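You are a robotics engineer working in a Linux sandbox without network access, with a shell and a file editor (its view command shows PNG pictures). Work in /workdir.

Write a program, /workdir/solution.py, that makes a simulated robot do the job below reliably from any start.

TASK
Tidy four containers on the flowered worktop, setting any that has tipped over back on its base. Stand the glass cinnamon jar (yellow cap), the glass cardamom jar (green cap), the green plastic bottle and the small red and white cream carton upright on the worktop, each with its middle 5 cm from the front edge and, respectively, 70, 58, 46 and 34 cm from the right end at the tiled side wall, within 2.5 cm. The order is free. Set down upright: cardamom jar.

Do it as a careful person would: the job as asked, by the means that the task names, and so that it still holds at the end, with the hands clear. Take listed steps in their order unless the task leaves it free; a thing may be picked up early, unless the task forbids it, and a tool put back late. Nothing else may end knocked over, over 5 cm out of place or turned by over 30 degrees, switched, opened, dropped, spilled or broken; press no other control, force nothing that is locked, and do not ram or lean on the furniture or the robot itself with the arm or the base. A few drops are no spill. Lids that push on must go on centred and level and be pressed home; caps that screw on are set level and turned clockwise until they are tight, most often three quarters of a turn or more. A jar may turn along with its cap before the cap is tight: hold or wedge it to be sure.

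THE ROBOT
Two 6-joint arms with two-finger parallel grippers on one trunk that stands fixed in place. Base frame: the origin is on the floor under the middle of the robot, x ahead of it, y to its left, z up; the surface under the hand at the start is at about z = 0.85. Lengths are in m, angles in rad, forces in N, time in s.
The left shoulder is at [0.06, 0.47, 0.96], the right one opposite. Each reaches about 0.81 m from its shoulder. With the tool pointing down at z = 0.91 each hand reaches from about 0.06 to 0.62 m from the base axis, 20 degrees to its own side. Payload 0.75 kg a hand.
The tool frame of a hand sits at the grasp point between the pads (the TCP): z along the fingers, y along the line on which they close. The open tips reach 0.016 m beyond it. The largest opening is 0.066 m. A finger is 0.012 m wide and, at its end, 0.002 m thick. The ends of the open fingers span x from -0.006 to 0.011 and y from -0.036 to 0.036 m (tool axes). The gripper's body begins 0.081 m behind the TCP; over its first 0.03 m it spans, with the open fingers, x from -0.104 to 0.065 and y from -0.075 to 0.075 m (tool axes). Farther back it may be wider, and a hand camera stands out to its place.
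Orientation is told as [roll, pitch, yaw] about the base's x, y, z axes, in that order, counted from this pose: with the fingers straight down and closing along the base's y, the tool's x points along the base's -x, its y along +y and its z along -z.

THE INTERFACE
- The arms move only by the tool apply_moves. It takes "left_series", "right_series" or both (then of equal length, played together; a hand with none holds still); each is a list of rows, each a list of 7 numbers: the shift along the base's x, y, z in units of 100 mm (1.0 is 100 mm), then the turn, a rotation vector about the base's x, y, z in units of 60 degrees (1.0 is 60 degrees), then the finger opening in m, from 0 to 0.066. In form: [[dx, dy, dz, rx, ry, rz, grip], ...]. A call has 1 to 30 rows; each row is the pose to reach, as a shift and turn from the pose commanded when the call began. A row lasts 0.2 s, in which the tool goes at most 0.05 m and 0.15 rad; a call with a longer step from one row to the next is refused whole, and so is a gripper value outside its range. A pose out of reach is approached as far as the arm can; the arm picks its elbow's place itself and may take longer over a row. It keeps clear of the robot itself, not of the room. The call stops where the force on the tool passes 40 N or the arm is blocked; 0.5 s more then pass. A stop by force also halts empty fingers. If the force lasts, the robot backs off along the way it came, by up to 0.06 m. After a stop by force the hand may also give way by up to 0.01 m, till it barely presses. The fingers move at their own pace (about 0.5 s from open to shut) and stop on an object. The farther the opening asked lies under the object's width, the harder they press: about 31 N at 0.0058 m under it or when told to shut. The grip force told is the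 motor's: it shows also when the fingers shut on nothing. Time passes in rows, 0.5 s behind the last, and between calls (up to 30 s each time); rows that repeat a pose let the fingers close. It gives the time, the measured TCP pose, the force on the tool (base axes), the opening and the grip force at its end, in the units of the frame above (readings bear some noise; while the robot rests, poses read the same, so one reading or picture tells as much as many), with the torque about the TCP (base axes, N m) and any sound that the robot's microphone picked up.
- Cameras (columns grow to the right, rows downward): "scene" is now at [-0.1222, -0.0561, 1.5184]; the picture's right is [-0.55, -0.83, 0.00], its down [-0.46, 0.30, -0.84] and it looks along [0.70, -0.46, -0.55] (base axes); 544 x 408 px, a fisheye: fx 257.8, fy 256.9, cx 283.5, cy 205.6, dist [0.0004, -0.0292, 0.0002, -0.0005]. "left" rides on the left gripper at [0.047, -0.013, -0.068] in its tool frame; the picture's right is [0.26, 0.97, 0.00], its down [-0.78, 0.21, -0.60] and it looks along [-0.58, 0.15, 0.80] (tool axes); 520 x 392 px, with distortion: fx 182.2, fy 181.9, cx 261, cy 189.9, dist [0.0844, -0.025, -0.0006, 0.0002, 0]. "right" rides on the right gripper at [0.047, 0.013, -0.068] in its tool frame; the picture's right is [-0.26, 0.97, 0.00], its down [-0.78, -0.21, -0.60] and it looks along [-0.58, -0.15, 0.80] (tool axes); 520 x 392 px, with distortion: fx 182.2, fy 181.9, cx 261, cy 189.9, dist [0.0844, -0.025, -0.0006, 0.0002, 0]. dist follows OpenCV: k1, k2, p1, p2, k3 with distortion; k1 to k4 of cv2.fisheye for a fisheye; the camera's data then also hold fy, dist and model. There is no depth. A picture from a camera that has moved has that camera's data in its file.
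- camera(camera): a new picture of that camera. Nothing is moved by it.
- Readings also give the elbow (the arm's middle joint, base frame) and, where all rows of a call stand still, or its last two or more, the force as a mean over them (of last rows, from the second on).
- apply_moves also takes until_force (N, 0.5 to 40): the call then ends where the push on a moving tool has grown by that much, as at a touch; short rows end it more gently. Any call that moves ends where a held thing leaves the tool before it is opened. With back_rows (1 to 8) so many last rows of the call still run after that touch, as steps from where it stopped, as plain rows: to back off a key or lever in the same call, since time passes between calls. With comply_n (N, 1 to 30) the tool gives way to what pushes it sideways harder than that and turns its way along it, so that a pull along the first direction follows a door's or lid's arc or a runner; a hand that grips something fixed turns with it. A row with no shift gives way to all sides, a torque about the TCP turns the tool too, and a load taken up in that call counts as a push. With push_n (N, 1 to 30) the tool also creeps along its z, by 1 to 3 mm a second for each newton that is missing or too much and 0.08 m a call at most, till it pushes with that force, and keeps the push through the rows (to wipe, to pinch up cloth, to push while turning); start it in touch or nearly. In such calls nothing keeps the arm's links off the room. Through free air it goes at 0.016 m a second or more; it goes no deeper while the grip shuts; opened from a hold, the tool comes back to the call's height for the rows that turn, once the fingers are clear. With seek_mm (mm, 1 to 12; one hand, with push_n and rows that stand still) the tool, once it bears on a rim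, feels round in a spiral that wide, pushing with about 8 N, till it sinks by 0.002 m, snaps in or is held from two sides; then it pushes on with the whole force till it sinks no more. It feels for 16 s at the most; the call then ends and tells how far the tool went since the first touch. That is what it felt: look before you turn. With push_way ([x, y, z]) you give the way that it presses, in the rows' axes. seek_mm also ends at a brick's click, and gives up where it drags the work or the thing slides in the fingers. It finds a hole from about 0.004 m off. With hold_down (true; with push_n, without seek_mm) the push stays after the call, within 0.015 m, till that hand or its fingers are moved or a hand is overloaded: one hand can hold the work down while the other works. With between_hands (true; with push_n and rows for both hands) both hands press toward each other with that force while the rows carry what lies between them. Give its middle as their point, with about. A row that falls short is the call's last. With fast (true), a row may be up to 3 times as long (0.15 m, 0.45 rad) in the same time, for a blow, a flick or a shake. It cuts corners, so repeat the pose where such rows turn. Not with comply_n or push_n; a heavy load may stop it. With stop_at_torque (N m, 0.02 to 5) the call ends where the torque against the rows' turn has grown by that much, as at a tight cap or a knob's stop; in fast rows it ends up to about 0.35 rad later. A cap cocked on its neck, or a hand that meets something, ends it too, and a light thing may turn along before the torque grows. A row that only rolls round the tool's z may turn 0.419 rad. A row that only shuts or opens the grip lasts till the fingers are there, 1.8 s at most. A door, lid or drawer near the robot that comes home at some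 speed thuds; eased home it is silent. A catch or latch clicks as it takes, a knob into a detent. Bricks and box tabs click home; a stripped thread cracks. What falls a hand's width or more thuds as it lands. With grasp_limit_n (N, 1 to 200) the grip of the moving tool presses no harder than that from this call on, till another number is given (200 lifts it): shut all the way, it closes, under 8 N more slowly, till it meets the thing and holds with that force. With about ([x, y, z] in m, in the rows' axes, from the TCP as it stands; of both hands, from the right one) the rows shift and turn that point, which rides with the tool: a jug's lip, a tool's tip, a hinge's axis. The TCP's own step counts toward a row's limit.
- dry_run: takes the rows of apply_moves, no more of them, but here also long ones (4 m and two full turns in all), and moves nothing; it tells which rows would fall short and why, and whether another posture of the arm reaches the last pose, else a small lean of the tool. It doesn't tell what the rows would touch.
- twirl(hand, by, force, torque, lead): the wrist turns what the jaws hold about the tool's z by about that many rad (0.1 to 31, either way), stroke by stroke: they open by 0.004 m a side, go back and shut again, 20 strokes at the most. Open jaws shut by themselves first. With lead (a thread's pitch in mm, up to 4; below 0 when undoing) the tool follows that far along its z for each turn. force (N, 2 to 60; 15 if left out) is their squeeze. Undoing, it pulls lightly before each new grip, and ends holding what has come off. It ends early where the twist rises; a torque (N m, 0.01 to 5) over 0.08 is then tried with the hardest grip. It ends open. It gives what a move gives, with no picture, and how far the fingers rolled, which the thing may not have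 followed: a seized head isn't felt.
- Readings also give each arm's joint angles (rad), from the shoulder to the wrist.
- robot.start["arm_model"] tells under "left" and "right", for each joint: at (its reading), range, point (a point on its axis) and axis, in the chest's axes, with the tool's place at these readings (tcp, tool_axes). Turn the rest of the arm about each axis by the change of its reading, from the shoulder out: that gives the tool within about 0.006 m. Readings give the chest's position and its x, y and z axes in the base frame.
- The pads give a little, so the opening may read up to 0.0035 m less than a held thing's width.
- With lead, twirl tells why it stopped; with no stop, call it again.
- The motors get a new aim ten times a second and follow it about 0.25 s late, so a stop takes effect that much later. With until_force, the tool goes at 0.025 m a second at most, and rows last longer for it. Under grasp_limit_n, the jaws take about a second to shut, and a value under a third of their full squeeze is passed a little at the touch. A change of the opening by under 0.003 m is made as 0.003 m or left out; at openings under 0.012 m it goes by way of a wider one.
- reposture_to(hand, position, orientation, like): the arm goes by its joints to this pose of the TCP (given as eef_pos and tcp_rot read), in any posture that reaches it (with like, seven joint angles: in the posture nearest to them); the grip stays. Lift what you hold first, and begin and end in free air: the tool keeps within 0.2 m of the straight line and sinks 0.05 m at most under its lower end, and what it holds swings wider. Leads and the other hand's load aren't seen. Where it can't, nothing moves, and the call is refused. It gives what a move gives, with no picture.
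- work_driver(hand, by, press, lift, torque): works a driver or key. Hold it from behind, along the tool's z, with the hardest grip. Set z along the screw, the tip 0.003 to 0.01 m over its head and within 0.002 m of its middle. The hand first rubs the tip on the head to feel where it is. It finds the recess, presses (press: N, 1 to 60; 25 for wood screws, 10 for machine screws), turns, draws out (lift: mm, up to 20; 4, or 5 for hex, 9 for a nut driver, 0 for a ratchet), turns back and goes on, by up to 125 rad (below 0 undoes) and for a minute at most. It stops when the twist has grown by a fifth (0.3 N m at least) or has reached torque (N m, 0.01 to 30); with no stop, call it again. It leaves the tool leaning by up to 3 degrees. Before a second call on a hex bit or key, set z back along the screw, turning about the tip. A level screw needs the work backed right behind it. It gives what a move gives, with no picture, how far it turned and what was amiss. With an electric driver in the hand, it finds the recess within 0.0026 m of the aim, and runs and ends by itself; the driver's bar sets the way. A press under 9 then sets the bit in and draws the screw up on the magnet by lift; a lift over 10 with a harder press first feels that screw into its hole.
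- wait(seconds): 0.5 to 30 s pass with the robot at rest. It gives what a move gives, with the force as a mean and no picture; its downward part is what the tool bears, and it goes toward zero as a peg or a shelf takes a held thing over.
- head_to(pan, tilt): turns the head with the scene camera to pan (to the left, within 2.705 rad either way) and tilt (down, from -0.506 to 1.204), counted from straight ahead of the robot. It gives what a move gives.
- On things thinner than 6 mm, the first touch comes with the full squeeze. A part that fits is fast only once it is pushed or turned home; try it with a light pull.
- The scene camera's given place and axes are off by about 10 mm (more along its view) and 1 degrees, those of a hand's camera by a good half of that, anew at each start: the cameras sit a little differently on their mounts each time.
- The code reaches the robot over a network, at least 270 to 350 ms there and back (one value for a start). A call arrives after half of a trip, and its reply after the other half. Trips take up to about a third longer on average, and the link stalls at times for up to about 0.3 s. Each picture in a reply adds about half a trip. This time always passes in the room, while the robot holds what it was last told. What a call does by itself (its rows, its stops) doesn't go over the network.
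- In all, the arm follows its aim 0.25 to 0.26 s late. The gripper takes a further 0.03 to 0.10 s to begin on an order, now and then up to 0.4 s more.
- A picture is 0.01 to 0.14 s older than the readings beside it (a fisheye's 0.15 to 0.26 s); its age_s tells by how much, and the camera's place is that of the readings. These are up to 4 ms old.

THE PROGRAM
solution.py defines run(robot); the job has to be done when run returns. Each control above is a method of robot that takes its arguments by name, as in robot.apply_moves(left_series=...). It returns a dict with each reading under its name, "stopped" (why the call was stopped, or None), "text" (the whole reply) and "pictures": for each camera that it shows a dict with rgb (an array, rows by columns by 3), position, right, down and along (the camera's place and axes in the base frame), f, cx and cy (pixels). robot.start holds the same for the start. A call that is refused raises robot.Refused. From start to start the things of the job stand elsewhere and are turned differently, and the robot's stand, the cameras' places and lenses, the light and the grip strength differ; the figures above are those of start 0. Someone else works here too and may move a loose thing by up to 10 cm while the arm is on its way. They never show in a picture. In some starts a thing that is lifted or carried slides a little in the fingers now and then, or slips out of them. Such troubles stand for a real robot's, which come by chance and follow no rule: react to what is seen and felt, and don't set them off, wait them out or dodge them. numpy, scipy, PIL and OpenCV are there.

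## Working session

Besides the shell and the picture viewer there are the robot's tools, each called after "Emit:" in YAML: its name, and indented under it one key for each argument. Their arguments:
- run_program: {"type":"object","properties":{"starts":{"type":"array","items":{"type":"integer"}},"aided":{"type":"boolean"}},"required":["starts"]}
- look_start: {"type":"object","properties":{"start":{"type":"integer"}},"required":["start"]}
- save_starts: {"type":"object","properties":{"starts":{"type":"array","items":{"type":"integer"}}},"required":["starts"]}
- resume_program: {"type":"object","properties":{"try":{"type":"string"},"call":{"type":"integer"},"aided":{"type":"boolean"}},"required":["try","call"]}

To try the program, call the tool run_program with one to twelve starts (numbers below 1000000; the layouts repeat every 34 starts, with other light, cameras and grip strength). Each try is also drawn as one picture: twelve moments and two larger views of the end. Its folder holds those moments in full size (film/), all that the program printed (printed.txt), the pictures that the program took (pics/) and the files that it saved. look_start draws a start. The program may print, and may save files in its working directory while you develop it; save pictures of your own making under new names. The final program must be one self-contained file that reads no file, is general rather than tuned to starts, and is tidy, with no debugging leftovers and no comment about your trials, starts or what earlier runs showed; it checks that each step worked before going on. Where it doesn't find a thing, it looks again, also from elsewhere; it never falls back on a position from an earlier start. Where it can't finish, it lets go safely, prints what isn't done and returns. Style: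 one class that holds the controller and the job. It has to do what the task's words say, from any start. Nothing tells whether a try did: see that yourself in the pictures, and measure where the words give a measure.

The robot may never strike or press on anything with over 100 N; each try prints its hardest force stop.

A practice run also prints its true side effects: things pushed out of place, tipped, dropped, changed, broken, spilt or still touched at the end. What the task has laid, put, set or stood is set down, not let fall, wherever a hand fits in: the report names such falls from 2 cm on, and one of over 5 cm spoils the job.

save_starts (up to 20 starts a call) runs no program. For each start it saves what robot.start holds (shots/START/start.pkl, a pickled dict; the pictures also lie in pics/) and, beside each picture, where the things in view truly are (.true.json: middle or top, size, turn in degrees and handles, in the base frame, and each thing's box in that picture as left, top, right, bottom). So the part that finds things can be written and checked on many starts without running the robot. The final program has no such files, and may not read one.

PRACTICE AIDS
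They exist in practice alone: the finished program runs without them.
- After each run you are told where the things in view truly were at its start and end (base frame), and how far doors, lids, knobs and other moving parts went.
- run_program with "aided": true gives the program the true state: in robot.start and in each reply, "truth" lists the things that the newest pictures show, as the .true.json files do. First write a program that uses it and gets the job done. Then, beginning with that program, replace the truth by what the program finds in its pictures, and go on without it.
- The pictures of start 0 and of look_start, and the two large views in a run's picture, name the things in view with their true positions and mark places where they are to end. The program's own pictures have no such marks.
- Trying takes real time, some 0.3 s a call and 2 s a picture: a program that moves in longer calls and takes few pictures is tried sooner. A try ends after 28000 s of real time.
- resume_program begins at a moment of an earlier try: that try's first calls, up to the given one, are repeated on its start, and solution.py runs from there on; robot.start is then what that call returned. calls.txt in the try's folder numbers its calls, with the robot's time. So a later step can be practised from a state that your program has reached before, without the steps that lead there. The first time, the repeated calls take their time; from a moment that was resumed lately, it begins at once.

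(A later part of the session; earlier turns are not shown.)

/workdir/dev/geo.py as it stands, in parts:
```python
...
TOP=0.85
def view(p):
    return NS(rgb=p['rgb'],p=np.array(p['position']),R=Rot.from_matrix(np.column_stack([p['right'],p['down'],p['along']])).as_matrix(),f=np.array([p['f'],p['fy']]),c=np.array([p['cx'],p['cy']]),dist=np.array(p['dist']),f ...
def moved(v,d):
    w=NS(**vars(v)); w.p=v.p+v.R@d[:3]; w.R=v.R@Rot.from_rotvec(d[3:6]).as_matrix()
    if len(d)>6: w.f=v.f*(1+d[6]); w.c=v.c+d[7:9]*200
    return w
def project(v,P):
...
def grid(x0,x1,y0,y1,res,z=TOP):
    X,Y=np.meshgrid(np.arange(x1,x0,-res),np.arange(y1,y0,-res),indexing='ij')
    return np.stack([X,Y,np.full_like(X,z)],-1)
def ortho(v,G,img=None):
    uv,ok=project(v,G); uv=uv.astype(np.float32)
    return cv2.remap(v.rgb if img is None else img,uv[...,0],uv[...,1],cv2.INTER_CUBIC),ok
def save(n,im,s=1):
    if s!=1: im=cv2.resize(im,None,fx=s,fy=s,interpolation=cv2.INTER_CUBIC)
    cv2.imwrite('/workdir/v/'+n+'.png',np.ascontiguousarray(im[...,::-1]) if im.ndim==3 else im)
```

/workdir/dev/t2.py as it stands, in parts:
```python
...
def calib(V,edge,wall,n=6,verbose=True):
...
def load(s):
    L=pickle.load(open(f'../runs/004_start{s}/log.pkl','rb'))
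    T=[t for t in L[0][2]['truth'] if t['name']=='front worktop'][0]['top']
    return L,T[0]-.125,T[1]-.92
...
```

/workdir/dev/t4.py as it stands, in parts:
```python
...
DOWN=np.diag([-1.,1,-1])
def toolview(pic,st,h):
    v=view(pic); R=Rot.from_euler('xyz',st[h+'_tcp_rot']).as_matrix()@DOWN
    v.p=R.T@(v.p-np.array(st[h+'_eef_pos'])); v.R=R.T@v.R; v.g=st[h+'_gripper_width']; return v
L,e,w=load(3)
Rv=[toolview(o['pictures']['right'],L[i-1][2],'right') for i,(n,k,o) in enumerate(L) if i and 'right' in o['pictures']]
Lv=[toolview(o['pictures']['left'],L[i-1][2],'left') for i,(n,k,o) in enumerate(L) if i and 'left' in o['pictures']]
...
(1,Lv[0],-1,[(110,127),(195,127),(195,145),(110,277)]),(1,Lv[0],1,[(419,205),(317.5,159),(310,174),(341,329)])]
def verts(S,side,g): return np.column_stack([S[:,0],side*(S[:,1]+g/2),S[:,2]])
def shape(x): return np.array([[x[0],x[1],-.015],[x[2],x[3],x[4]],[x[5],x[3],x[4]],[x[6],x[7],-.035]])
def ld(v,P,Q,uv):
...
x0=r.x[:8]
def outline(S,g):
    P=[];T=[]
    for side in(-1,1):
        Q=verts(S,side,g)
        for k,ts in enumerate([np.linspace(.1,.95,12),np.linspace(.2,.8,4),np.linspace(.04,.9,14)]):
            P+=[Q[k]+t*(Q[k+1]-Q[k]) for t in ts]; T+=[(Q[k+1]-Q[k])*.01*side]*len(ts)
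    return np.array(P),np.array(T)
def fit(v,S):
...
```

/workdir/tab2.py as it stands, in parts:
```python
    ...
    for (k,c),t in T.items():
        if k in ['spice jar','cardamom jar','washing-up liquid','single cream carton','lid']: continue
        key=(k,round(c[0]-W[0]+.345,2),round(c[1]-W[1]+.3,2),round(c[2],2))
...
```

```bash
cd /workdir/dev; cat > t5.py <<'E'
from geo import *
from t2 import load,calib
import itertools,time
from scipy.ndimage import map_coordinates
DOWN=np.diag([-1.,1,-1])
src=open('t4.py').read()
exec(src[src.index('def toolview'):src.index('L,e,w=load(3)')]); exec(src[src.index('def verts'):src.index('def shape')]); exec(src[src.index('def outline'):src.index('Vs=[Rv')])
S=np.array([[.016,.0156,-.0155],[.0101,0,.016],[-.0002,0,.016],[-.0188,.0052,-.0355]])
def boxes(truth):
    out=[]
    for t in truth:
        if t['name'] in('spice jar','cardamom jar','washing-up liquid','single cream carton','pitted date','blender base','blender jar'):
            R=Rot.from_euler('ZX',[t['yaw'],t['tilt']],degrees=True).as_matrix()
            out.append(np.array(t['centre'])+(np.array(list(itertools.product([-.5,.5],repeat=3)))*(np.array(t['size'])+.012))@R.T)
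    return out
RES=.002
def shadow(p,B,G):
    m=np.zeros(G.shape[:2],np.uint8)
    for b in B:
        k=(p[2]-TOP)/np.maximum(p[2]-b[:,2],.01); q=p+(b-p)*k[:,None]
        cv2.fillConvexPoly(m,cv2.convexHull(((G[0,0,:2]-q[:,:2])/RES)[:,::-1].astype(np.int32)),1)
    return m>0
def fingermask(tv):
    m=np.zeros(tv.rgb.shape[:2],np.uint8)
    for side in(-1,1):
        a,b,c,d=project(tv,verts(S,side,tv.g))[0]
        cv2.fillPoly(m,[np.array([b+(a-b)*8,b,c,c+(d-c)*8,[260+side*2000,2000]]).astype(np.int32)],1)
    m[340:]=1
    return cv2.dilate(m,np.ones((7,7)))
def register(v,free,M,Mok,G,B):
    img=np.log(cv2.GaussianBlur(v.rgb.astype(np.float32),(0,0),1.0)+15)
    d=np.zeros(6); sig=np.array([.01]*3+[.05]*3)
    for s,step,its in((5,3,6),(2.5,2,4),(1.3,1,4)):
      g=G[::step,::step]; Ms=cv2.GaussianBlur(M,(0,0),step*.4)[::step,::step]
      for it in range(its):
        w=moved(v,d); uv,ok=project(w,g); uv=uv.astype(np.float32)
        o=cv2.remap(cv2.GaussianBlur(img,(0,0),step*.7),uv[...,0],uv[...,1],1)
        r=g-w.p; dist2=(r*r).sum(-1); h=w.p[2]-TOP
        ok&=(cv2.remap(free,uv[...,0],uv[...,1],0)>0)&(Mok&~shadow(w.p,B,G))[::step,::step]&(dist2/h/182<.007)
        m=ok.astype(np.float32)
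        bl=lambda a,s:cv2.GaussianBlur(a*m[...,None],(0,0),s/step)/(cv2.GaussianBlur(m,(0,0),s/step)[...,None]+1e-6)
        a=bl(o,s)-bl(o,4*s); b=bl(Ms,s)-bl(Ms,4*s)
        k=cv2.erode(m,np.ones((3,3)))>0
        if k.sum()<50: return d,0,0,sig
        gain=np.sqrt((b[k]**2).sum()/(a[k]**2).sum()); a*=gain
        gx,gy=np.gradient((a+b)/2,-RES*step,axis=(0,1)); gx=gx[k]; gy=gy[k]; r=r[k][:,None]
        gr=np.stack([gx,gy,-(gx*r[...,0]+gy*r[...,1])/r[...,2]],-1)
        J=np.concatenate([gr@w.R,np.cross(r,gr)@w.R],-1).reshape(-1,6); e=(b-a)[k].ravel()
        sc=max(1.5*np.median(abs(e)),.01); W=1/(1+(e/(4*sc))**2)/sc**2/(40*(s/step)**2)
        H=(J.T*W)@J+np.diag(sig**-2.); d=d+np.linalg.solve(H,(J.T*W)@e-d/sig**2)*1.2
    return d,np.corrcoef(a[k].ravel(),b[k].ravel())[0,1],k.sum(),np.sqrt(np.diag(np.linalg.inv(H)))
out={}
for s in (3,11,20,34):
    L,edge,wall=load(s)
    V=[view(o['pictures']['scene']) for n,k,o in L[1:] if 'scene' in o['pictures']]
    d=calib(V,edge,wall,verbose=False); V=[moved(v,d) for v in V]
    truth={(t['name'],tuple(t.get('centre',[0]))):t for n,k,o in L for t in o['truth']}.values(); B=boxes(truth)
    G=grid(edge+.008,edge+.49,wall+.01,wall+1.15,RES)
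    O=[ortho(v,G) for v in V]; M=np.log(sum(o*k[...,None].astype(np.float32) for o,k in O)/sum(k[...,None].astype(np.float32) for o,k in O)+15)
    Mok=~np.any([shadow(v.p,B,G) for v in V],0)
    out[s]=dict(scene=V,truth=list(truth),edge=edge,wall=wall,hand=[])
    for h in('right','left'):
        tv=toolview(L[0][2]['pictures'][h],L[0][2],h)
        P=[(L[i-1][2],o['pictures'][h]) for i,(n,k,o) in enumerate(L) if i and h in o['pictures'] and L[i-1][2][h+'_gripper_width']>.0659]
        tv.rgb=np.mean([p['rgb'] for st,p in P],0); dm=fit(tv,S)[0]; tv=moved(tv,dm); print(s,h,'mount',(dm*1000).round(1))
        for st,p in P:
            v=moved(view(p),dm); t=time.time(); d,c,n,sd=register(v,1-fingermask(tv),M,Mok,G,B); w=moved(v,d)
            R0=v.R@tv.R.T; R1=w.R@tv.R.T; p0=v.p-R0@tv.p; p1=w.p-R1@tv.p
            print('  ',np.round(st[h+'_joint angles'],1)[[0,1,3,4,5,6]],'dp',((p1-p0)*1000).round(0),'dr',np.degrees(Rot.from_matrix(R1@R0.T).as_rotvec()).round(1),'c %.2f'%c,n,(sd[:3].max()*1000).round(1))
            out[s]['hand'].append(NS(h=h,v=w,tv=tv,q=st[h+'_joint angles'],p0=p0,R0=R0,p1=p1,R1=R1,c=c,free=1-fingermask(tv)))
pickle.dump(out,open('reg.pkl','wb'))
E
time python3 t5.py
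```

```text
3 right mount [ 1.7 -2.1  0.9 -1.9 -5.8  6.1]
   [0.3 0.2 1.3 0.1 2.  0.3] dp [8. 3. 5.] dr [ 5.8 -5.1  0.2] c -0.08 37721 1.5
   [0.6 0.6 0.6 0.3 2.2 0.8] dp [ 4. 13.  9.] dr [ 7.6  6.7 -0.9] c -0.02 45964 1.1
   [0.7 0.7 0.5 0.3 2.2 0.8] dp [-5.  3. 10.] dr [12.2  2.7 -4. ] c -0.07 48216 1.1
   [ 1.   0.6  1.1 -0.   1.5  1. ] dp [-16.  -6.   8.] dr [  5.1   4.7 -10.5] c -0.12 27861 1.4
   [ 1.4  0.3  1.7 -0.9  1.1  1.7] dp [  4.  23. -13.] dr [-3.1  2.4  1.4] c -0.05 11162 2.3
   [ 1.1  0.1  1.8 -0.   0.8  0.1] dp [-19.  29.   7.] dr [ 3.1  1.  -5.1] c -0.15 23914 1.6
   [ 1.1  0.1  1.7  0.   0.9 -1.5] dp [ 5. 40. -1.] dr [-0.9 -6.9  2.5] c -0.13 21974 1.9
   [ 1.1  0.   1.8 -0.   0.6 -2.8] dp [-14.  32.  -6.] dr [ 5.1 -0.2 -5.8] c -0.14 21588 2.4
   [ 0.9 -0.4  2.   0.1  0.8 -3. ] dp [-3. 43. 12.] dr [ 3.3  3.4 -3.5] c -0.15 31583 2.1
   [ 1.  -0.1  1.6  0.   1.5 -0.1] dp [10. 31. 33.] dr [ 6.2  6.4 -3.8] c -0.08 40693 1.6
   [ 0.9 -0.   1.6 -0.   1.6  1.6] dp [30. 13. 16.] dr [-0.3 10.9  1.3] c -0.22 29454 2.1
   [ 0.3 -0.3  1.8  0.   1.7  0.3] dp [3. 7. 7.] dr [ 3.6 -3.4  1.9] c -0.12 35740 1.7
3 left mount [ 3.2  7.3 -7.3 -1.2  3.2  0.9]
   [0.7 0.2 1.2 0.2 1.9 0.7] dp [-14. -20.   4.] dr [ 1.4  2.3 -5.1] c -0.07 35422 1.8
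   [0.9 0.8 0.4 0.2 2.2 1. ] dp [  9. -12. -22.] dr [ -0.5   2.6 -10.4] c -0.04 47190 1.2
   [0.9 0.4 1.4 0.  1.4 0.9] dp [ -8.   7. -23.] dr [-2.  -1.4 -8.6] c -0.11 24501 1.4
   [ 1.3  0.2  1.9 -0.9  1.1  1.8] dp [-1. 28. -2.] dr [-0.2 -5.   3.2] c -0.26 17443 3.1
   [ 1.1 -0.   1.9  0.   0.8  0. ] dp [ 22.   7. -25.] dr [  1.9  -1.2 -11.3] c -0.22 15338 1.5
   [ 1.1 -0.   1.8  0.   0.9 -1.6] dp [ 11.  -8. -30.] dr [ 6.6 -9.2 -5.5] c -0.12 14141 2.2
   [ 1.1 -0.1  2.   0.   0.6 -2.9] dp [ 36.  -7. -23.] dr [ 4.3 -0.2 -0.5] c -0.11 15566 3.4
11 right mount [-3.7  3.   6.2 -4.8 -4.8  2.3]
   [0.3 0.2 1.3 0.1 2.  0.3] dp [-15.  11.   3.] dr [-0.4  1.   2.7] c -0.08 30641 1.2
   [0.6 0.6 0.6 0.3 2.2 0.8] dp [14. 12. 15.] dr [0.8 7.7 3.1] c -0.06 44912 1.1
   [0.7 0.7 0.5 0.3 2.2 0.8] dp [15.  9. 23.] dr [1.3 8.3 3. ] c -0.07 48038 1.1
   [1.  0.6 1.1 0.  1.5 1. ] dp [-30.  -8.  -2.] dr [-1.9 -2.9 -4.1] c -0.04 22891 1.4
   [ 1.4  0.3  1.7 -0.9  1.1  1.7] dp [ -2.  17. -10.] dr [ 1.8  0.7 -1. ] c -0.05 13772 2.5
   [ 1.1  0.1  1.8 -0.   0.8  0.1] dp [-3. 23. 17.] dr [ 2.6  2.8 -1.7] c -0.16 24686 1.8
   [ 1.1  0.1  1.7  0.   0.9 -1.5] dp [ 22.   6. -16.] dr [ 0.7 -5.2  5.2] c -0.19 17137 2.9
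   [ 1.1 -0.   1.8  0.   0.6 -2.8] dp [-3. 27. -4.] dr [ 6.7 -0.1 -3.8] c -0.11 16289 2.8
   [ 0.9 -0.4  2.   0.1  0.8 -3. ] dp [-3. 32. 13.] dr [ 3.5  0.7 -0.8] c -0.10 24190 2.6
   [ 1.  -0.1  1.6  0.   1.5 -0.1] dp [ 7. 27. -1.] dr [ 3.7  4.6 -4.8] c -0.06 37492 1.2
   [ 0.9 -0.   1.6 -0.   1.6  1.6] dp [-5.  7. 17.] dr [-1.8  2.7 -1.6] c -0.14 26471 2.7
   [ 0.3 -0.3  1.8  0.   1.7  0.3] dp [-10.   2.  14.] dr [ 7.4 -1.5 -4.6] c -0.14 30574 1.8
11 left mount [ -3.1  -5.9 -11.8   3.6  24.8   3.5]
   [0.7 0.2 1.2 0.2 2.  0.7] dp [-4. 31.  9.] dr [0.1 2.9 1.6] c -0.15 31165 2.3
   [0.9 0.8 0.3 0.2 2.2 1. ] dp [ 1. 19.  9.] dr [-1.9  1.7 -5.1] c -0.05 39545 1.3
   [0.9 0.4 1.4 0.  1.4 0.9] dp [ 29.   0. -16.] dr [-1.2 -4.4  0.5] c -0.07 25939 1.7
   [ 1.3  0.2  1.9 -0.9  1.1  1.8] dp [ 6. 28. -4.] dr [-2.8 -0.7  1.7] c -0.15 19645 2.7
   [ 1.1 -0.   1.9 -0.   0.8  0. ] dp [ 7. 30. 13.] dr [ 6.5  1.9 -0. ] c -0.09 20466 1.8
   [ 1.1 -0.   1.8  0.   0.9 -1.6] dp [  5.   5. -12.] dr [ 5.8 -8.5 -4.2] c -0.14 13614 2.1
   [ 1.1 -0.1  1.9  0.   0.6 -2.9] dp [  8.  20. -12.] dr [ 3.8 -1.2 -5.8] c -0.17 12360 3.7
numpy/_core/fromnumeric.py:3860: RuntimeWarning: Mean of empty slice.
  return _methods._mean(a, axis=axis, dtype=dtype,
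numpy/_core/_methods.py:144: RuntimeWarning: invalid value encountered in scalar divide
  ret = ret.dtype.type(ret / rcount)
Traceback (most recent call last):
  File "/workdir/dev/t5.py", line 65, in <module>
    tv.rgb=np.mean([p['rgb'] for st,p in P],0); dm=fit(tv,S)[0]; tv=moved(tv,dm); print(s,h,'mount',(dm*1000).round(1))
                                                   ~~~^^^^^^
  File "<string>", line 9, in fit
  File "/workdir/dev/geo.py", line 24, in project
    uv=xy*v.f+v.c; h,w=v.rgb.shape[:2]
                   ^^^
ValueError: not enough values to unpack (expected 2, got 0)

real	0m22.224s
user	0m18.787s
sys	0m1.227s
```

```bash
cd /workdir/dev; sed -i 's/e=(b-a)\[k\]/e=(a-b)[k]/; s/>.0659/>.064/' t5.py; time python3 t5.py | sed 's/  */ /g'
```

```text
3 right mount [ 1.7 -2.1 0.9 -2.1 -5.4 6. ]
 [0.3 0.2 1.3 0.1 2. 0.3] dp [2. 2. 1.] dr [-1.6 1. 0.7] c 0.96 33653 0.2
 [0.6 0.6 0.6 0.3 2.2 0.8] dp [ 2. -1. 1.] dr [-1.3 0.2 0.5] c 0.96 40843 0.2
 [0.7 0.7 0.5 0.3 2.2 0.8] dp [ 2. -1. -0.] dr [-1.4 0.1 0.4] c 0.96 41507 0.2
 [ 1. 0.6 1.1 -0. 1.5 1. ] dp [ 3. -2. 1.] dr [-1.4 -0.2 1.1] c 0.93 26154 0.2
 [ 1.4 0.3 1.7 -0.9 1.1 1.7] dp [3. 2. 4.] dr [-1.4 -1.4 0.8] c 0.91 12535 0.5
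 [ 1.1 0.1 1.8 -0. 0.8 0.1] dp [ 3. -0. -1.] dr [-1.8 -0.6 1.5] c 0.91 22936 0.2
 [ 1.1 0.1 1.7 0. 0.9 -1.5] dp [ 1. 1. -1.] dr [-2.3 -1.1 1.1] c 0.94 20067 0.3
 [ 1.1 0. 1.8 -0. 0.6 -2.8] dp [-2. 1. -3.] dr [-1.9 -1.7 1. ] c 0.93 19524 0.4
 [ 0.9 -0.4 2. 0.1 0.8 -3. ] dp [-2. 0. -4.] dr [-2. -1.5 0.8] c 0.93 28785 0.3
 [ 1. -0.1 1.6 0. 1.5 -0.1] dp [4. 0. 0.] dr [-2. -0.3 0.9] c 0.93 39725 0.2
 [ 0.9 -0. 1.6 -0. 1.6 1.6] dp [ 3. -1. 1.] dr [-1.6 -0.4 0.8] c 0.96 28293 0.2
 [ 0.3 -0.3 1.8 0. 1.7 0.3] dp [2. 0. 1.] dr [-1.6 0.9 0.8] c 0.96 31147 0.3
 [ 0.3 -0.4 1.8 -0. 1.7 0.3] dp [ 2. -0. 1.] dr [-1.7 0.9 0.7] c 0.96 31278 0.3
3 left mount [ 3.2 7.3 -7.3 -1.2 3.2 0.9]
 [0.7 0.2 1.2 0.2 1.9 0.7] dp [-2. -4. -3.] dr [-0.3 -2. 2. ] c 0.97 33282 0.3
 [0.9 0.8 0.4 0.2 2.2 1. ] dp [-4. -5. -4.] dr [-0.5 -1.8 2.2] c 0.96 40044 0.2
 [0.9 0.4 1.4 0. 1.4 0.9] dp [-2. -4. -1.] dr [-1.3 -1.6 1.4] c 0.91 26922 0.2
 [ 1.3 0.2 1.9 -0.9 1.1 1.8] dp [-8. -8. 1.] dr [-2.2 -0.4 -0.8] c 0.93 18294 0.5
 [ 1.1 -0. 1.9 0. 0.8 0. ] dp [-5. -6. 4.] dr [-1.8 -0.3 0.9] c 0.90 18537 0.3
 [ 1.1 -0. 1.8 0. 0.9 -1.6] dp [-7. -6. 2.] dr [-1.3 -0.4 1.3] c 0.91 14873 0.4
 [ 1.1 -0.1 2. 0. 0.6 -2.9] dp [-9. -5. 0.] dr [-1.4 -1.2 1.2] c 0.91 14197 0.6
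11 right mount [-3.7 3. 6.2 -5.2 -4.6 2.4]
 [0.3 0.2 1.3 0.1 2. 0.3] dp [ 4. -1. -0.] dr [-4.8 -0.1 2.1] c 0.94 30527 0.2
 [0.6 0.6 0.6 0.3 2.2 0.8] dp [ 3. 1. -4.] dr [-4. -2. 1.] c 0.96 42658 0.2
 [0.7 0.7 0.5 0.3 2.2 0.8] dp [ 3. 1. -4.] dr [-3.9 -2.1 0.9] c 0.96 44508 0.2
 [1. 0.6 1.1 0. 1.5 1. ] dp [ 6. -1. -0.] dr [-3.6 -3. 3.1] c 0.92 26163 0.2
 [ 1.4 0.3 1.7 -0.9 1.1 1.7] dp [11. 6. 11.] dr [-1.9 -1.1 0.5] c 0.15 14007 2.1
 [ 1.1 0.1 1.8 -0. 0.8 0.1] dp [ 5. -4. 2.] dr [-2.9 -2.7 4.6] c 0.66 23423 0.4
 [ 1.1 0.1 1.7 0. 0.9 -1.5] dp [ 3. -0. -4.] dr [-4.1 -4.2 3.5] c 0.95 17293 0.5
 [ 1.1 -0. 1.8 0. 0.6 -2.8] dp [ 0. 1. -6.] dr [-3.8 -4.6 3.6] c 0.93 11454 0.7
 [ 0.9 -0.4 2. 0.1 0.8 -3. ] dp [ 3. -0. -7.] dr [-4.5 -4.1 2.8] c 0.95 21626 0.3
 [ 1. -0.1 1.6 0. 1.5 -0.1] dp [ 8. -2. -2.] dr [-3.9 -3.4 2.4] c 0.93 39757 0.2
 [ 0.9 -0. 1.6 -0. 1.6 1.6] dp [ 16. 10. -39.] dr [-3.4 -4.8 -3. ] c 0.28 18882 2.0
 [ 0.3 -0.3 1.8 0. 1.7 0.3] dp [ 5. -4. -0.] dr [-5.2 -0.3 2.1] c 0.95 29343 0.3
 [ 0.3 -0.4 1.8 -0. 1.7 0.3] dp [ 5. -5. 0.] dr [-5.2 -0.3 2.1] c 0.95 29337 0.3
11 left mount [ -3.1 -5.9 -11.8 3.6 24.8 3.5]
 [0.7 0.2 1.2 0.2 2. 0.7] dp [-4. -9. -3.] dr [-2.3 -2.7 2.9] c 0.95 34505 0.2
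 [0.9 0.8 0.3 0.2 2.2 1. ] dp [ 37. -18. 2.] dr [1. 3.3 3.7] c 0.31 38414 0.7
 [0.9 0.4 1.4 0. 1.4 0.9] dp [-22. -16. 11.] dr [9. 2.3 0.8] c 0.12 27668 1.3
 [ 1.3 0.2 1.9 -0.9 1.1 1.8] dp [-21. -24. 15.] dr [ 0.7 1.4 -2.4] c 0.25 22242 1.5
 [ 1.1 -0. 1.9 -0. 0.8 0. ] dp [ -8. -13. 6.] dr [-3.8 -0.6 1.5] c 0.95 17464 0.3
 [ 1.1 -0. 1.8 0. 0.9 -1.6] dp [21. -8. 38.] dr [-0.8 8.8 2.7] c 0.35 14282 1.3
 [ 1.1 -0.1 1.9 0. 0.6 -2.9] dp [ -8. -11. 11.] dr [-3.3 -0.4 2. ] c 0.92 13223 0.7
20 right mount [ 4.4 -3.9 -2.6 -10.2 -16.9 7.9]
 [0.3 0.2 1.3 0.1 2. 0.3] dp [ 2. -4. 5.] dr [0.5 4.2 0.4] c 0.94 31525 0.3
 [0.6 0.6 0.6 0.2 2.1 0.8] dp [ 3. -14. 4.] dr [-0.6 3.7 1.2] c 0.96 34833 0.2
 [0.7 0.7 0.5 0.3 2.1 0.8] dp [ 2. -15. 3.] dr [-1. 3.5 1.4] c 0.96 38382 0.2
 [ 1. 0.5 1.2 -0. 1.5 1. ] dp [ 4. -14. 3.] dr [-1.7 3.9 -0.1] c 0.93 25817 0.2
 [ 1.4 0.3 1.7 -0.9 1.1 1.7] dp [ 12. -19. 1.] dr [-2.1 0.9 -3.3] c 0.92 11426 0.7
 [ 1.1 0.1 1.8 -0. 0.8 0.1] dp [ 5. -14. -4.] dr [-2.4 3.4 -0.2] c 0.92 18632 0.3
 [ 1.1 0.1 1.7 0. 0.9 -1.5] dp [ 2. -15. -4.] dr [-2.9 3.1 -0.3] c 0.95 15639 0.3
 [ 1.1 0. 1.8 0. 0.6 -2.8] dp [ 5. -16. -8.] dr [-2.4 2.7 -0.5] c 0.93 11991 0.6
 [ 0.9 -0.4 2. 0.1 0.8 -3. ] dp [ 2. -13. -8.] dr [-1.7 3. 0.2] c 0.94 15995 0.5
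 [ 1. -0.1 1.6 0. 1.5 -0.1] dp [ 1. -13. -0.] dr [-1.9 3.8 0.2] c 0.93 28134 0.3
 [ 0.9 -0. 1.6 -0. 1.6 1.6] dp [ 3. -14. 1.] dr [-1.7 3.5 -0. ] c 0.95 28116 0.4
 [ 0.3 -0.3 1.8 0. 1.7 0.3] dp [ 1. -4. 1.] dr [0.9 4.2 0.2] c 0.95 32418 0.4
 [ 0.3 -0.4 1.8 0. 1.7 0.3] dp [ 1. -4. 1.] dr [0.8 4.2 0.1] c 0.95 32626 0.4
20 left mount [ -7.5 2.7 4.2 -2.9 -0.8 -17.7]
 [0.7 0.2 1.2 0.2 1.9 0.7] dp [ 3. -6. -4.] dr [ 0.5 -3.3 -3.8] c 0.96 36874 0.2
 [0.9 0.8 0.3 0.2 2.2 1. ] dp [ 1. -9. -4.] dr [-0.2 -3.1 -2.9] c 0.96 42319 0.1
 [0.9 0.4 1.4 0. 1.4 0.9] dp [ 7. -16. -6.] dr [ 5.8 -2. -2.8] c 0.34 26796 0.5
 [ 1.3 0.2 1.9 -0.9 1.1 1.8] dp [-22. -15. 13.] dr [ 0.5 -0.7 0.4] c 0.20 19541 1.8
 [ 1.1 -0. 1.9 -0. 0.8 0. ] dp [16. 10. 36.] dr [-0.4 5.3 -6.1] c 0.31 16267 1.2
 [ 1.1 -0. 1.8 0. 0.9 -1.6] dp [-3. -8. 0.] dr [ 1.1 -5.4 -4.9] c 0.95 7894 0.7
 [ 1.1 -0.1 1.9 0. 0.6 -2.9] dp [-6. -8. 1.] dr [ 1.4 -5.9 -4.7] c 0.93 10341 0.7
34 right mount [ 3.5 -3.5 2.3 -1.7 5.6 -3.2]
 [0.3 0.2 1.3 0.1 2. 0.3] dp [ 1. 4. -1.] dr [-0.7 -1.7 0.1] c 0.96 35741 0.3
 [0.6 0.7 0.6 0.3 2.2 0.8] dp [-3. 6. -3.] dr [ 0.4 -2. -0.4] c 0.97 37554 0.2
 [0.7 0.7 0.5 0.3 2.2 0.8] dp [-4. 6. -3.] dr [ 0.4 -2. -0.4] c 0.97 37595 0.2
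 [1. 0.5 1.1 0. 1.5 1. ] dp [-3. 7. 1.] dr [ 1.2 -1.4 0.6] c 0.92 20517 0.3
 [ 1.4 0.3 1.6 -0.9 1.1 1.7] dp [-10. 10. 2.] dr [ 1.2 -0.6 2.3] c 0.91 8366 0.7
 [ 1.1 0.1 1.8 -0. 0.8 0.1] dp [-4. 7. 3.] dr [ 1.2 -1.6 1. ] c 0.91 21720 0.2
 [ 1.1 0.1 1.7 0. 0.9 -1.5] dp [-5. 9. 3.] dr [ 0.7 -2. 0.5] c 0.94 19400 0.3
 [ 1.1 0. 1.8 -0. 0.6 -2.8] dp [-8. 9. 3.] dr [ 1.2 -2.2 0.6] c 0.94 19412 0.3
 [ 0.9 -0.4 2. 0.1 0.8 -3.1] dp [-6. 8. 3.] dr [ 0.8 -2.4 0.2] c 0.94 27432 0.2
 [ 1. -0.1 1.6 0. 1.5 -0.1] dp [-2. 8. 2.] dr [ 0.9 -1.7 0.4] c 0.89 31337 0.3
 [ 0.9 -0. 1.6 -0. 1.6 1.6] dp [-2. 8. 0.] dr [ 0.7 -2. 0.3] c 0.94 35347 0.3
 [ 0.3 -0.3 1.8 0. 1.7 0.3] dp [1. 4. 3.] dr [-0.6 -1.8 0.2] c 0.94 36167 0.4
 [ 0.3 -0.4 1.8 -0. 1.7 0.3] dp [1. 4. 3.] dr [-0.6 -1.8 0.2] c 0.94 36460 0.4
34 left mount [ 3.5 -0.7 8.1 3.6 2.1 1.1]
 [0.7 0.2 1.2 0.2 1.9 0.7] dp [-1. -5. -4.] dr [ 0.5 -2.7 1.8] c 0.97 35827 0.2
 [0.9 0.8 0.4 0.2 2.2 1. ] dp [-4. -6. -4.] dr [-0.1 -2.4 2.2] c 0.96 42559 0.1
 [0.9 0.4 1.4 0. 1.4 0.9] dp [-2. -5. -1.] dr [-0.6 -2.4 0.8] c 0.91 27632 0.2
 [ 1.3 0.2 1.9 -0.9 1.1 1.8] dp [ -9. -10. 3.] dr [-2.3 -1.1 -2.1] c 0.93 16838 0.5
 [1.1 0. 1.9 0. 0.8 0. ] dp [-5. -7. 4.] dr [-1.4 -1.4 0.1] c 0.93 14953 0.3
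 [ 1.1 -0. 1.8 0. 0.9 -1.6] dp [-7. -9. 2.] dr [-0.5 -2. 0.7] c 0.91 8787 0.4
 [ 1.1 -0.1 1.9 0.1 0.6 -2.9] dp [-8. -6. 3.] dr [-1.1 -2. 0.4] c 0.94 11619 0.5
real	0m38.994s
user	0m36.659s
sys	0m2.101s
```

```bash
cd /workdir/dev; cat > t6.py <<'E'
from geo import *
from t2 import load
out=pickle.load(open('reg.pkl','rb'))
J6=[0,1,3,4,5,6]
def fk(m,q):
    R=np.eye(3); t=np.zeros(3); A=[];P=[]
    for j in J6:
        a=np.array(m['axis'][j]); a/=np.linalg.norm(a); p=np.array(m['point'][j])
        A.append(R@a); P.append(R@p+t+[0,0,.96])
        Q=Rot.from_rotvec(a*(q[j]-m['at'][j])).as_matrix(); t=t+R@(p-Q@p); R=R@Q
    return R@m['tcp']+t+[0,0,.96],R@np.array(m['tool_axes']).T,np.array(A),np.array(P)
for s,o in out.items():
    L,_,_=load(s)
    for h in('right','left'):
        m=L[0][2]['arm_model'][h]; X=[];Y=[];F=[]
        for r in o['hand']:
            if r.h!=h or r.c<.85: continue
            p,R,A,P=fk(m,r.q); F.append(np.r_[np.linalg.norm(p-r.p0),Rot.from_matrix(R@r.R0.T).magnitude()])
            J=np.vstack([np.cross(A,p-P).T,A.T])
            sag=np.cross(p-.09*R[:,2]-P,[0,0,-1.]); sag=(sag*A).sum(1)
            tool=np.block([[R,0*R],[0*R,R]])
            base=np.block([[np.eye(3),np.cross(np.eye(3),p-[.35,0,.85]).T],[0*R,np.eye(3)]])
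            X.append(np.hstack([J,tool,base,(J*sag)[:,1:5]])); Y.append(np.r_[r.p1-r.p0,Rot.from_matrix(r.R1@r.R0.T).as_rotvec()])
        X=np.array(X);Y=np.array(Y); w=1/np.array([.001]*3+[.004]*3)
        print(s,h,'fk',np.max(F,0).round(4))
        for sig in ([.02]*6+[1e-6]*6+[.003]*6+[1e-6]*4,[.02]*6+[.004]*3+[.02]*3+[.003]*6+[1e-6]*4,[.02]*6+[.004]*3+[.02]*3+[.003]*6+[.03,.05,.1,.1]):
            sig=np.array(sig); A=(X*w[:,None]).reshape(-1,X.shape[2]); b=(Y*w).ravel()
            x=np.linalg.solve(A.T@A+np.diag(sig**-2.),A.T@b); e=Y-X@x
            print('  rms',(np.sqrt((e**2).mean(0))*1000).round(1),(x*1000).round(0).astype(int).tolist())
E
python3 t6.py
cat > t7.py <<'E'
from geo import *
out=pickle.load(open('reg.pkl','rb'))
def cut(s,name,i,side=False):
    o=out[s]; t=[t for t in o['truth'] if t['name']==name][0]; r=o['hand'][i]
    R=Rot.from_euler('ZX',[t['yaw'],t['tilt']],degrees=True).as_matrix(); c=np.array(t['centre']); a=R[:,2]
    u=np.cross(a,r.v.p-c); u/=np.linalg.norm(u); print(name,s,i,(R.T@u).round(2),(R.T@(r.v.p-c)).round(2))
    Z,U=np.meshgrid(np.arange(-.01,.24,.00032),np.arange(-.05,.05,.00032))
    im,ok=ortho(r.v,c+(Z-t['size'][2]/2)[...,None]*a+U[...,None]*u); im=np.ascontiguousarray((255*(im/255)**.7).astype(np.uint8))
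    for z in range(0,240,10): im[::6,int((z/1000+.01)/.00032)]=(255,0,255); z%20 or cv2.putText(im,str(z),(int((z/1000+.01)/.00032)-8,10),0,.35,(255,0,0))
    for z in range(-40,50,10): im[int((z/1000+.05)/.00032),::6]=(255,0,255)
    return im
B='washing-up liquid';C='single cream carton'
ims=[cut(20,B,1),cut(3,B,3),cut(34,B,5),cut(3,'cardamom jar',2),cut(34,'spice jar',13),cut(34,C,0),cut(3,C,9),cut(11,C,12)]
save('a',np.vstack([np.hstack(ims[i:i+2]) for i in range(0,8,2)]))
E
python3 t7.py
```

```text
3 right fk [0.0029 0.0084]
  rms [1.5 0.8 0.8 3.5 5.7 2.1] [6, 4, 5, -25, 13, -11, 0, 0, 0, 0, 0, 0, 2, 4, 3, 1, 0, 0, 0, 0, 0, 0]
  rms [0.5 0.7 0.4 2.  2.2 0.8] [7, -1, 2, -27, 19, -4, -1, -1, -2, -6, 6, -4, 3, 4, -2, -2, -1, 0, 0, 0, 0, 0]
  rms [0.5 0.7 0.4 1.6 2.1 1. ] [7, 4, 1, -26, 19, -5, -1, -1, -2, -6, 5, -5, 3, 4, -2, -3, -1, 0, -11, -1, -29, -17]
3 left fk [0.003  0.0112]
  rms [1.7 0.7 1.4 4.2 6.4 2.4] [8, 3, -1, -14, -32, 31, 0, 0, 0, 0, 0, 0, -7, 1, 0, -1, -1, 3, 0, 0, 0, 0]
  rms [0.5 0.7 0.8 2.8 4.  0.8] [9, 1, -1, -14, -29, 16, -2, 1, 0, 7, 0, -16, -7, 1, -1, 1, -2, 3, 0, 0, 0, 0]
  rms [0.5 0.7 0.7 2.6 3.8 0.9] [9, -3, 1, -14, -29, 16, -2, 1, -1, 8, -1, -16, -6, 0, -2, 1, -2, 3, 9, -3, 7, -25]
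11 right fk [0.0019 0.0072]
  rms [0.8 0.9 0.9 2.9 3.3 1.5] [25, 0, 13, -82, 9, -20, 0, 0, 0, 0, 0, 0, 5, 4, 1, -5, -2, 2, 0, 0, 0, 0]
  rms [0.5 0.7 0.6 1.9 2.2 1.3] [27, -3, 5, -85, 18, -9, -1, 1, 0, -4, 2, -9, 5, 4, -2, -6, -1, 2, 0, 0, 0, 0]
  rms [0.5 0.8 0.5 1.7 2.3 1.1] [26, 0, -3, -85, 17, -9, -1, 1, 1, -3, 3, -9, 4, 3, -1, -6, 0, 2, -5, 22, 30, 15]
11 left fk [0.0016 0.0043]
  rms [0.5 0.6 1.7 6.6 1.5 5.8] [6, 4, -14, 3, -51, 39, 0, 0, 0, 0, 0, 0, -10, 1, -1, -2, -1, 4, 0, 0, 0, 0]
  rms [0.5 0.6 1.7 3.4 3.3 2. ] [12, 1, -12, -2, -49, 23, 0, 0, 1, 9, -2, -23, -8, 1, -1, -2, -1, 3, 0, 0, 0, 0]
  rms [0.5 0.6 1.4 3.  3.3 2. ] [12, 0, 1, -2, -47, 24, 0, 0, 1, 9, -2, -24, -8, 1, -1, -2, -2, 3, 3, -50, -22, 54]
20 right fk [0.0023 0.0073]
  rms [1.5 1.4 1.  3.4 4.6 2. ] [-8, 0, 3, 28, 61, -3, 0, 0, 0, 0, 0, 0, 10, -4, 2, 3, 3, 6, 0, 0, 0, 0]
  rms [0.5 1.  0.5 2.7 2.4 1.4] [-9, -3, -3, 28, 67, -2, -2, 1, -1, -4, 3, -2, 9, -4, -2, 0, 3, 5, 0, 0, 0, 0]
  rms [0.5 0.9 0.5 2.5 2.4 1.5] [-10, 1, -2, 28, 67, -2, -2, 1, -2, -5, 3, -2, 9, -5, -2, 0, 3, 5, -8, -4, 5, -27]
20 left fk [0.0015 0.003 ]
  rms [1.3 0.6 0.3 1.5 2.2 1.8] [22, 3, 5, -57, -35, -63, 0, 0, 0, 0, 0, 0, -3, -2, 1, 1, -3, 2, 0, 0, 0, 0]
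  rms [0.5 0.2 0.5 1.4 1.4 1.2] [23, 1, 2, -57, -29, -31, -1, 0, 0, 2, 2, 31, -2, -3, -1, 1, -3, 1, 0, 0, 0, 0]
  rms [0.5 0.3 0.5 1.4 1.4 1.1] [23, -1, 1, -57, -29, -31, -1, 0, 0, 3, 1, 31, -2, -3, -1, 1, -3, 1, 3, 4, 6, -10]
34 right fk [0.0027 0.0073]
  rms [1.  1.  1.  2.8 5.5 2. ] [12, 6, -7, -17, -30, 1, 0, 0, 0, 0, 0, 0, -6, 0, 1, -2, -2, -2, 0, 0, 0, 0]
  rms [0.4 0.9 0.8 2.8 3.1 1.1] [14, 2, -8, -18, -26, 2, 0, -1, -2, -4, 5, 2, -4, 1, -3, -4, -3, -2, 0, 0, 0, 0]
  rms [0.5 0.8 0.8 2.1 2.8 1.1] [14, 6, -12, -18, -27, 2, 0, -1, -2, -5, 4, 2, -5, 1, -3, -4, -2, -2, -6, 14, 3, -58]
34 left fk [0.0023 0.0104]
  rms [1.3 1.1 0.7 5.2 4.6 3.2] [15, 6, -2, -33, -36, 30, 0, 0, 0, 0, 0, 0, -7, 1, 1, 0, -1, 3, 0, 0, 0, 0]
  rms [0.4 0.6 0.5 2.4 2.4 1.2] [18, 3, -2, -33, -34, 17, -2, 1, 0, 7, 4, -17, -6, 1, 0, 2, -3, 2, 0, 0, 0, 0]
  rms [0.4 0.6 0.4 1.8 2.5 1.4] [18, 0, 5, -33, -33, 17, -2, 1, 0, 8, 3, -17, -5, 1, -1, 2, -3, 2, 4, -17, 19, -24]
washing-up liquid 20 1 [-0.96 -0.27 -0.  ] [-0.08  0.28  0.02]
washing-up liquid 3 3 [-0.49 -0.87  0.  ] [-0.26  0.15  0.09]
washing-up liquid 34 5 [-0.93 -0.36  0.  ] [-0.06  0.16  0.16]
cardamom jar 3 2 [-0.99  0.11  0.  ] [ 0.03  0.28 -0.01]
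spice jar 34 13 [-0.96 -0.27  0.  ] [-0.08  0.29  0.06]
single cream carton 34 0 [-0.99  0.16 -0.  ] [ 0.05  0.29 -0.03]
single cream carton 3 9 [-0.57  0.82  0.  ] [0.28 0.2  0.23]
single cream carton 11 12 [-0.91  0.4   0.  ] [0.1  0.22 0.25]
```

View /workdir/v/a.png

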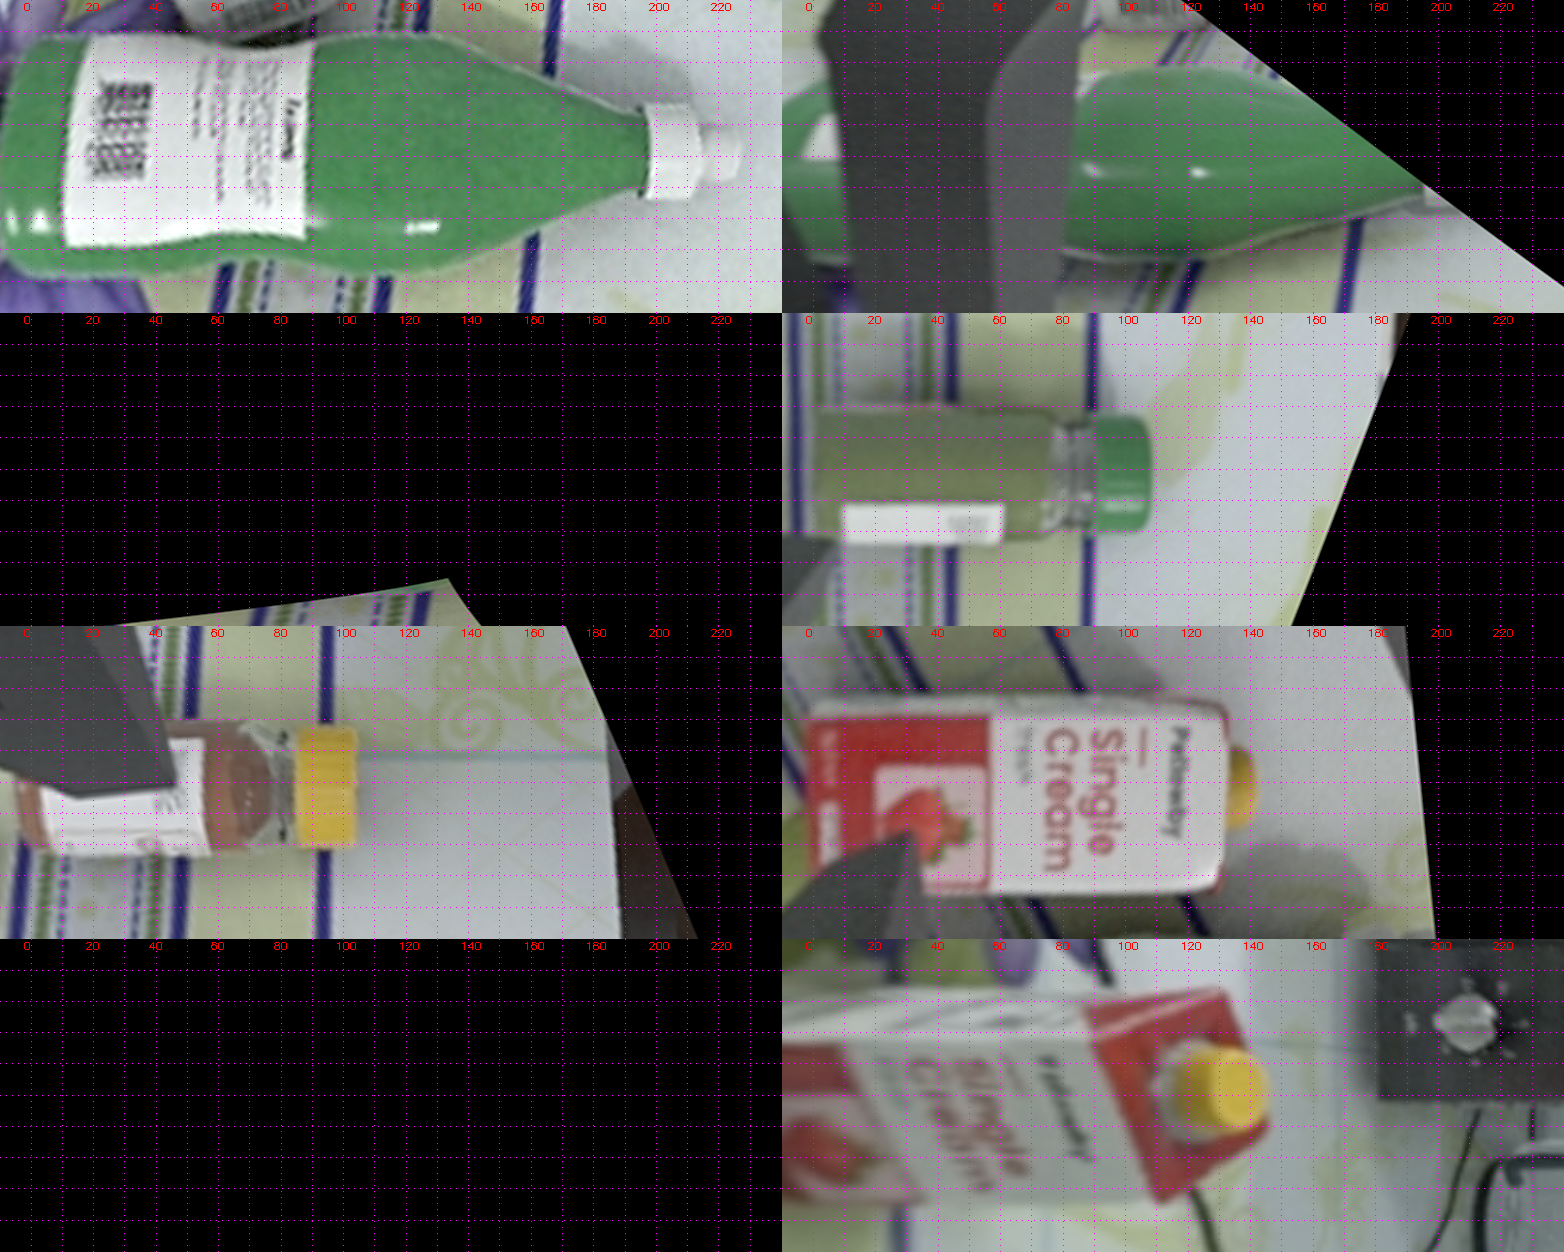

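```bash
cd /workdir/dev; cat > t8.py <<'E'
from geo import *
from t2 import load
DOWN=np.diag([-1.,1,-1])
def ik(p,R,sg):
    w=p-.1997*R[:,2]-[.06,-.47*sg,.96]; r=np.hypot(*w[:2]); d=np.linalg.norm(w); a,b=.30585,.3
    h=np.arctan2(w[1],w[0]); e=np.arctan2(r,w[2])
    u=e-np.arccos((a*a+d*d-b*b)/(2*a*d)); f=e+np.arccos((b*b+d*d-a*a)/(2*b*d))
    x=Rot.from_matrix(Rot.from_euler('ZY',[h,f]).as_matrix().T@R).as_euler('ZYZ')
    return np.array([sg*h,u-.196,f-u+.196,sg*x[0],x[1],sg*x[2]])
for s in (3,11,34):
    L,_,_=load(s)
    for h,sg in(('right',1),('left',-1)):
        pose=lambda o:(np.array(o[h+'_eef_pos']),Rot.from_euler('xyz',o[h+'_tcp_rot']).as_matrix()@DOWN)
        p,R=pose(L[0][2]); R=DOWN.copy(); E=[];D=[];K=[]
        for n,k,o in L[1:]:
            if h+'_series' not in k: continue
            r=np.array(k[h+'_series'][-1]); 
            f=lambda t:(p+r[:3]/10*t,Rot.from_rotvec(r[3:6]*np.pi/3*t).as_matrix()@R)
            q0=ik(*f(.6),sg); p,R=f(1); q=ik(p,R,sg); qm=np.array(o[h+'_joint angles'])[[0,1,3,4,5,6]]
            K.append(ik(*pose(o),sg)-qm); E.append(q-qm); D.append(q-q0)
            if s==3 and h=='right': print(((q-qm)*1000).round(),(q-q0).round(2))
        E=np.array(E);D=np.array(D)
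        print(s,h,'ik',(abs(np.array(K)).max(0)*1000).round(),' '.join('[%.0f %.0f]'%(np.median(E[D[:,j]>.03,j])*1000,np.median(E[D[:,j]<-.03,j])*1000) for j in range(6)))
E
python3 t8.py 2>/dev/null
cat > t9.py <<'E'
from geo import *
out=pickle.load(open('reg.pkl','rb'))
parts=[('spice jar','ycap',.094,.0195),('spice jar','brown',.067,.021),('cardamom jar','gcap',.094,.0195),('cardamom jar','olive',.067,.021),('washing-up liquid','green',.125,.025),('washing-up liquid','wcap',.204,.015),('single cream carton','cycap',.133,.008),('single cream carton','red',.121,0),('pitted date','date',.008,.008)]
A={}
for s,o in out.items():
    for v,free in [(v,None) for v in o['scene'][:1]]+[(r.v,r.free) for r in o['hand'] if r.c>.85]:
        G=grid(o['edge']+.01,o['edge']+.45,o['wall']+.02,o['wall']+.85,.005); im,ok=ortho(v,G)
        if free is not None: ok&=ortho(v,G,free)[0]>0
        px=im[ok].astype(float); b=px.min(1); W=np.median(px[(b>=np.percentile(b,60))&(b<=np.percentile(b,90))],0)
        A.setdefault('W',[]).append(W)
        def add(n,P):
            uv,k=project(v,P)
            if k and (free is None or free[int(uv[1]),int(uv[0])]):
                c=cv2.getRectSubPix(v.rgb,(2,2),tuple(uv)).mean((0,1))/W+.03; l=np.log(c)
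                A.setdefault(n+('S' if free is None else ''),[]).append([l[0]-l[1],(l[0]+l[1])/2-l[2],c.max()])
        for y in np.arange(.05,.8,.05):
            add('stripe',np.array([o['edge']+.12,o['wall']+y,TOP])); add('cloth',np.array([o['edge']+.05,o['wall']+y,TOP]))
        for name,n,z,r in parts:
          for t in [t for t in o['truth'] if t['name']==name]:
            R=Rot.from_euler('ZX',[t['yaw'],t['tilt']],degrees=True).as_matrix(); c=np.array(t['centre'])+R[:,2]*(z-t['size'][2]/2)
            u=v.p-c; u-=R[:,2]*(u@R[:,2]); u/=np.linalg.norm(u)
            add(n,c+u*r if r else c+R@[.021,.021,0])
for n in sorted(A):
    a=np.array(A[n]); print(n,len(a),*np.percentile(a,[10,50,90],axis=0).T.round(2))
E
python3 t9.py
```

```text
[ -8. -20. -35.  -1.  29.  -5.] [-0.03  0.01 -0.27  0.    0.25 -0.03]
[-13.  -7. -32.   7.  21.  -4.] [-0.12 -0.12  0.12  0.04 -0.43 -0.08]
[ -2.   7. -16.  -0.  31.   3.] [0.02 0.07 0.17 0.11 0.18 0.08]
[ -6.  -0. -32.   3.  35.   7.] [-0.    0.2  -0.07  0.05  0.02  0.01]
W 74 [131.9 154.5 176.4] [141.  163.  187.5] [133.6  160.5  183.25]
brown 48 [0.3  0.34 0.38] [0.32 0.36 0.42] [0.44 0.5  0.6 ]
brownS 4 [0.23 0.26 0.31] [0.2  0.24 0.3 ] [0.51 0.54 0.56]
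cloth 526 [-0.03 -0.    0.01] [-0.04  0.01  0.17] [0.86 0.99 1.09]
clothS 60 [-0.04 -0.01  0.01] [-0.04  0.02  0.17] [0.88 0.99 1.05]
cycap 23 [0.23 0.26 0.28] [0.97 1.14 1.27] [0.83 1.05 1.18]
cycapS 4 [0.25 0.27 0.29] [1.14 1.17 1.24] [0.83 0.93 1.07]
date 113 [-0.3   0.23  0.34] [0.09 0.2  0.31] [0.2  0.26 0.64]
dateS 12 [-0.3   0.05  0.17] [0.05 0.14 0.23] [0.29 0.56 0.87]
gcap 54 [-0.61 -0.56 -0.44] [0.13 0.19 0.23] [0.47 0.53 0.63]
gcapS 4 [-0.45 -0.43 -0.37] [0.14 0.16 0.18] [0.57 0.6  0.63]
green 35 [-0.68 -0.63 -0.5 ] [0.18 0.22 0.26] [0.52 0.57 0.62]
greenS 4 [-0.67 -0.65 -0.62] [0.19 0.21 0.22] [0.56 0.56 0.58]
olive 56 [-0.1  -0.07 -0.04] [0.3  0.35 0.39] [0.44 0.52 0.63]
oliveS 4 [-0.06 -0.06 -0.03] [0.25 0.33 0.35] [0.51 0.53 0.6 ]
red 21 [0.13 0.68 1.17] [0.06 0.33 0.72] [0.74 0.8  1.05]
redS 4 [0.48 0.54 0.7 ] [0.24 0.32 0.44] [0.55 0.6  0.66]
stripe 591 [-0.43 -0.01  0.02] [0.14 0.22 0.27] [0.46 0.82 1.02]
stripeS 60 [-0.28 -0.02  0.03] [0.19 0.23 0.3 ] [0.5  0.88 1.  ]
wcap 35 [0.02 0.03 0.04] [-0.01  0.    0.01] [0.97 1.08 1.23]
wcapS 4 [0.03 0.04 0.04] [-0.01  0.    0.  ] [1.09 1.12 1.15]
ycap 49 [0.22 0.24 0.25] [1.1  1.22 1.3 ] [0.78 0.9  1.22]
ycapS 4 [0.23 0.24 0.26] [0.92 0.99 1.09] [0.96 1.   1.07]
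```

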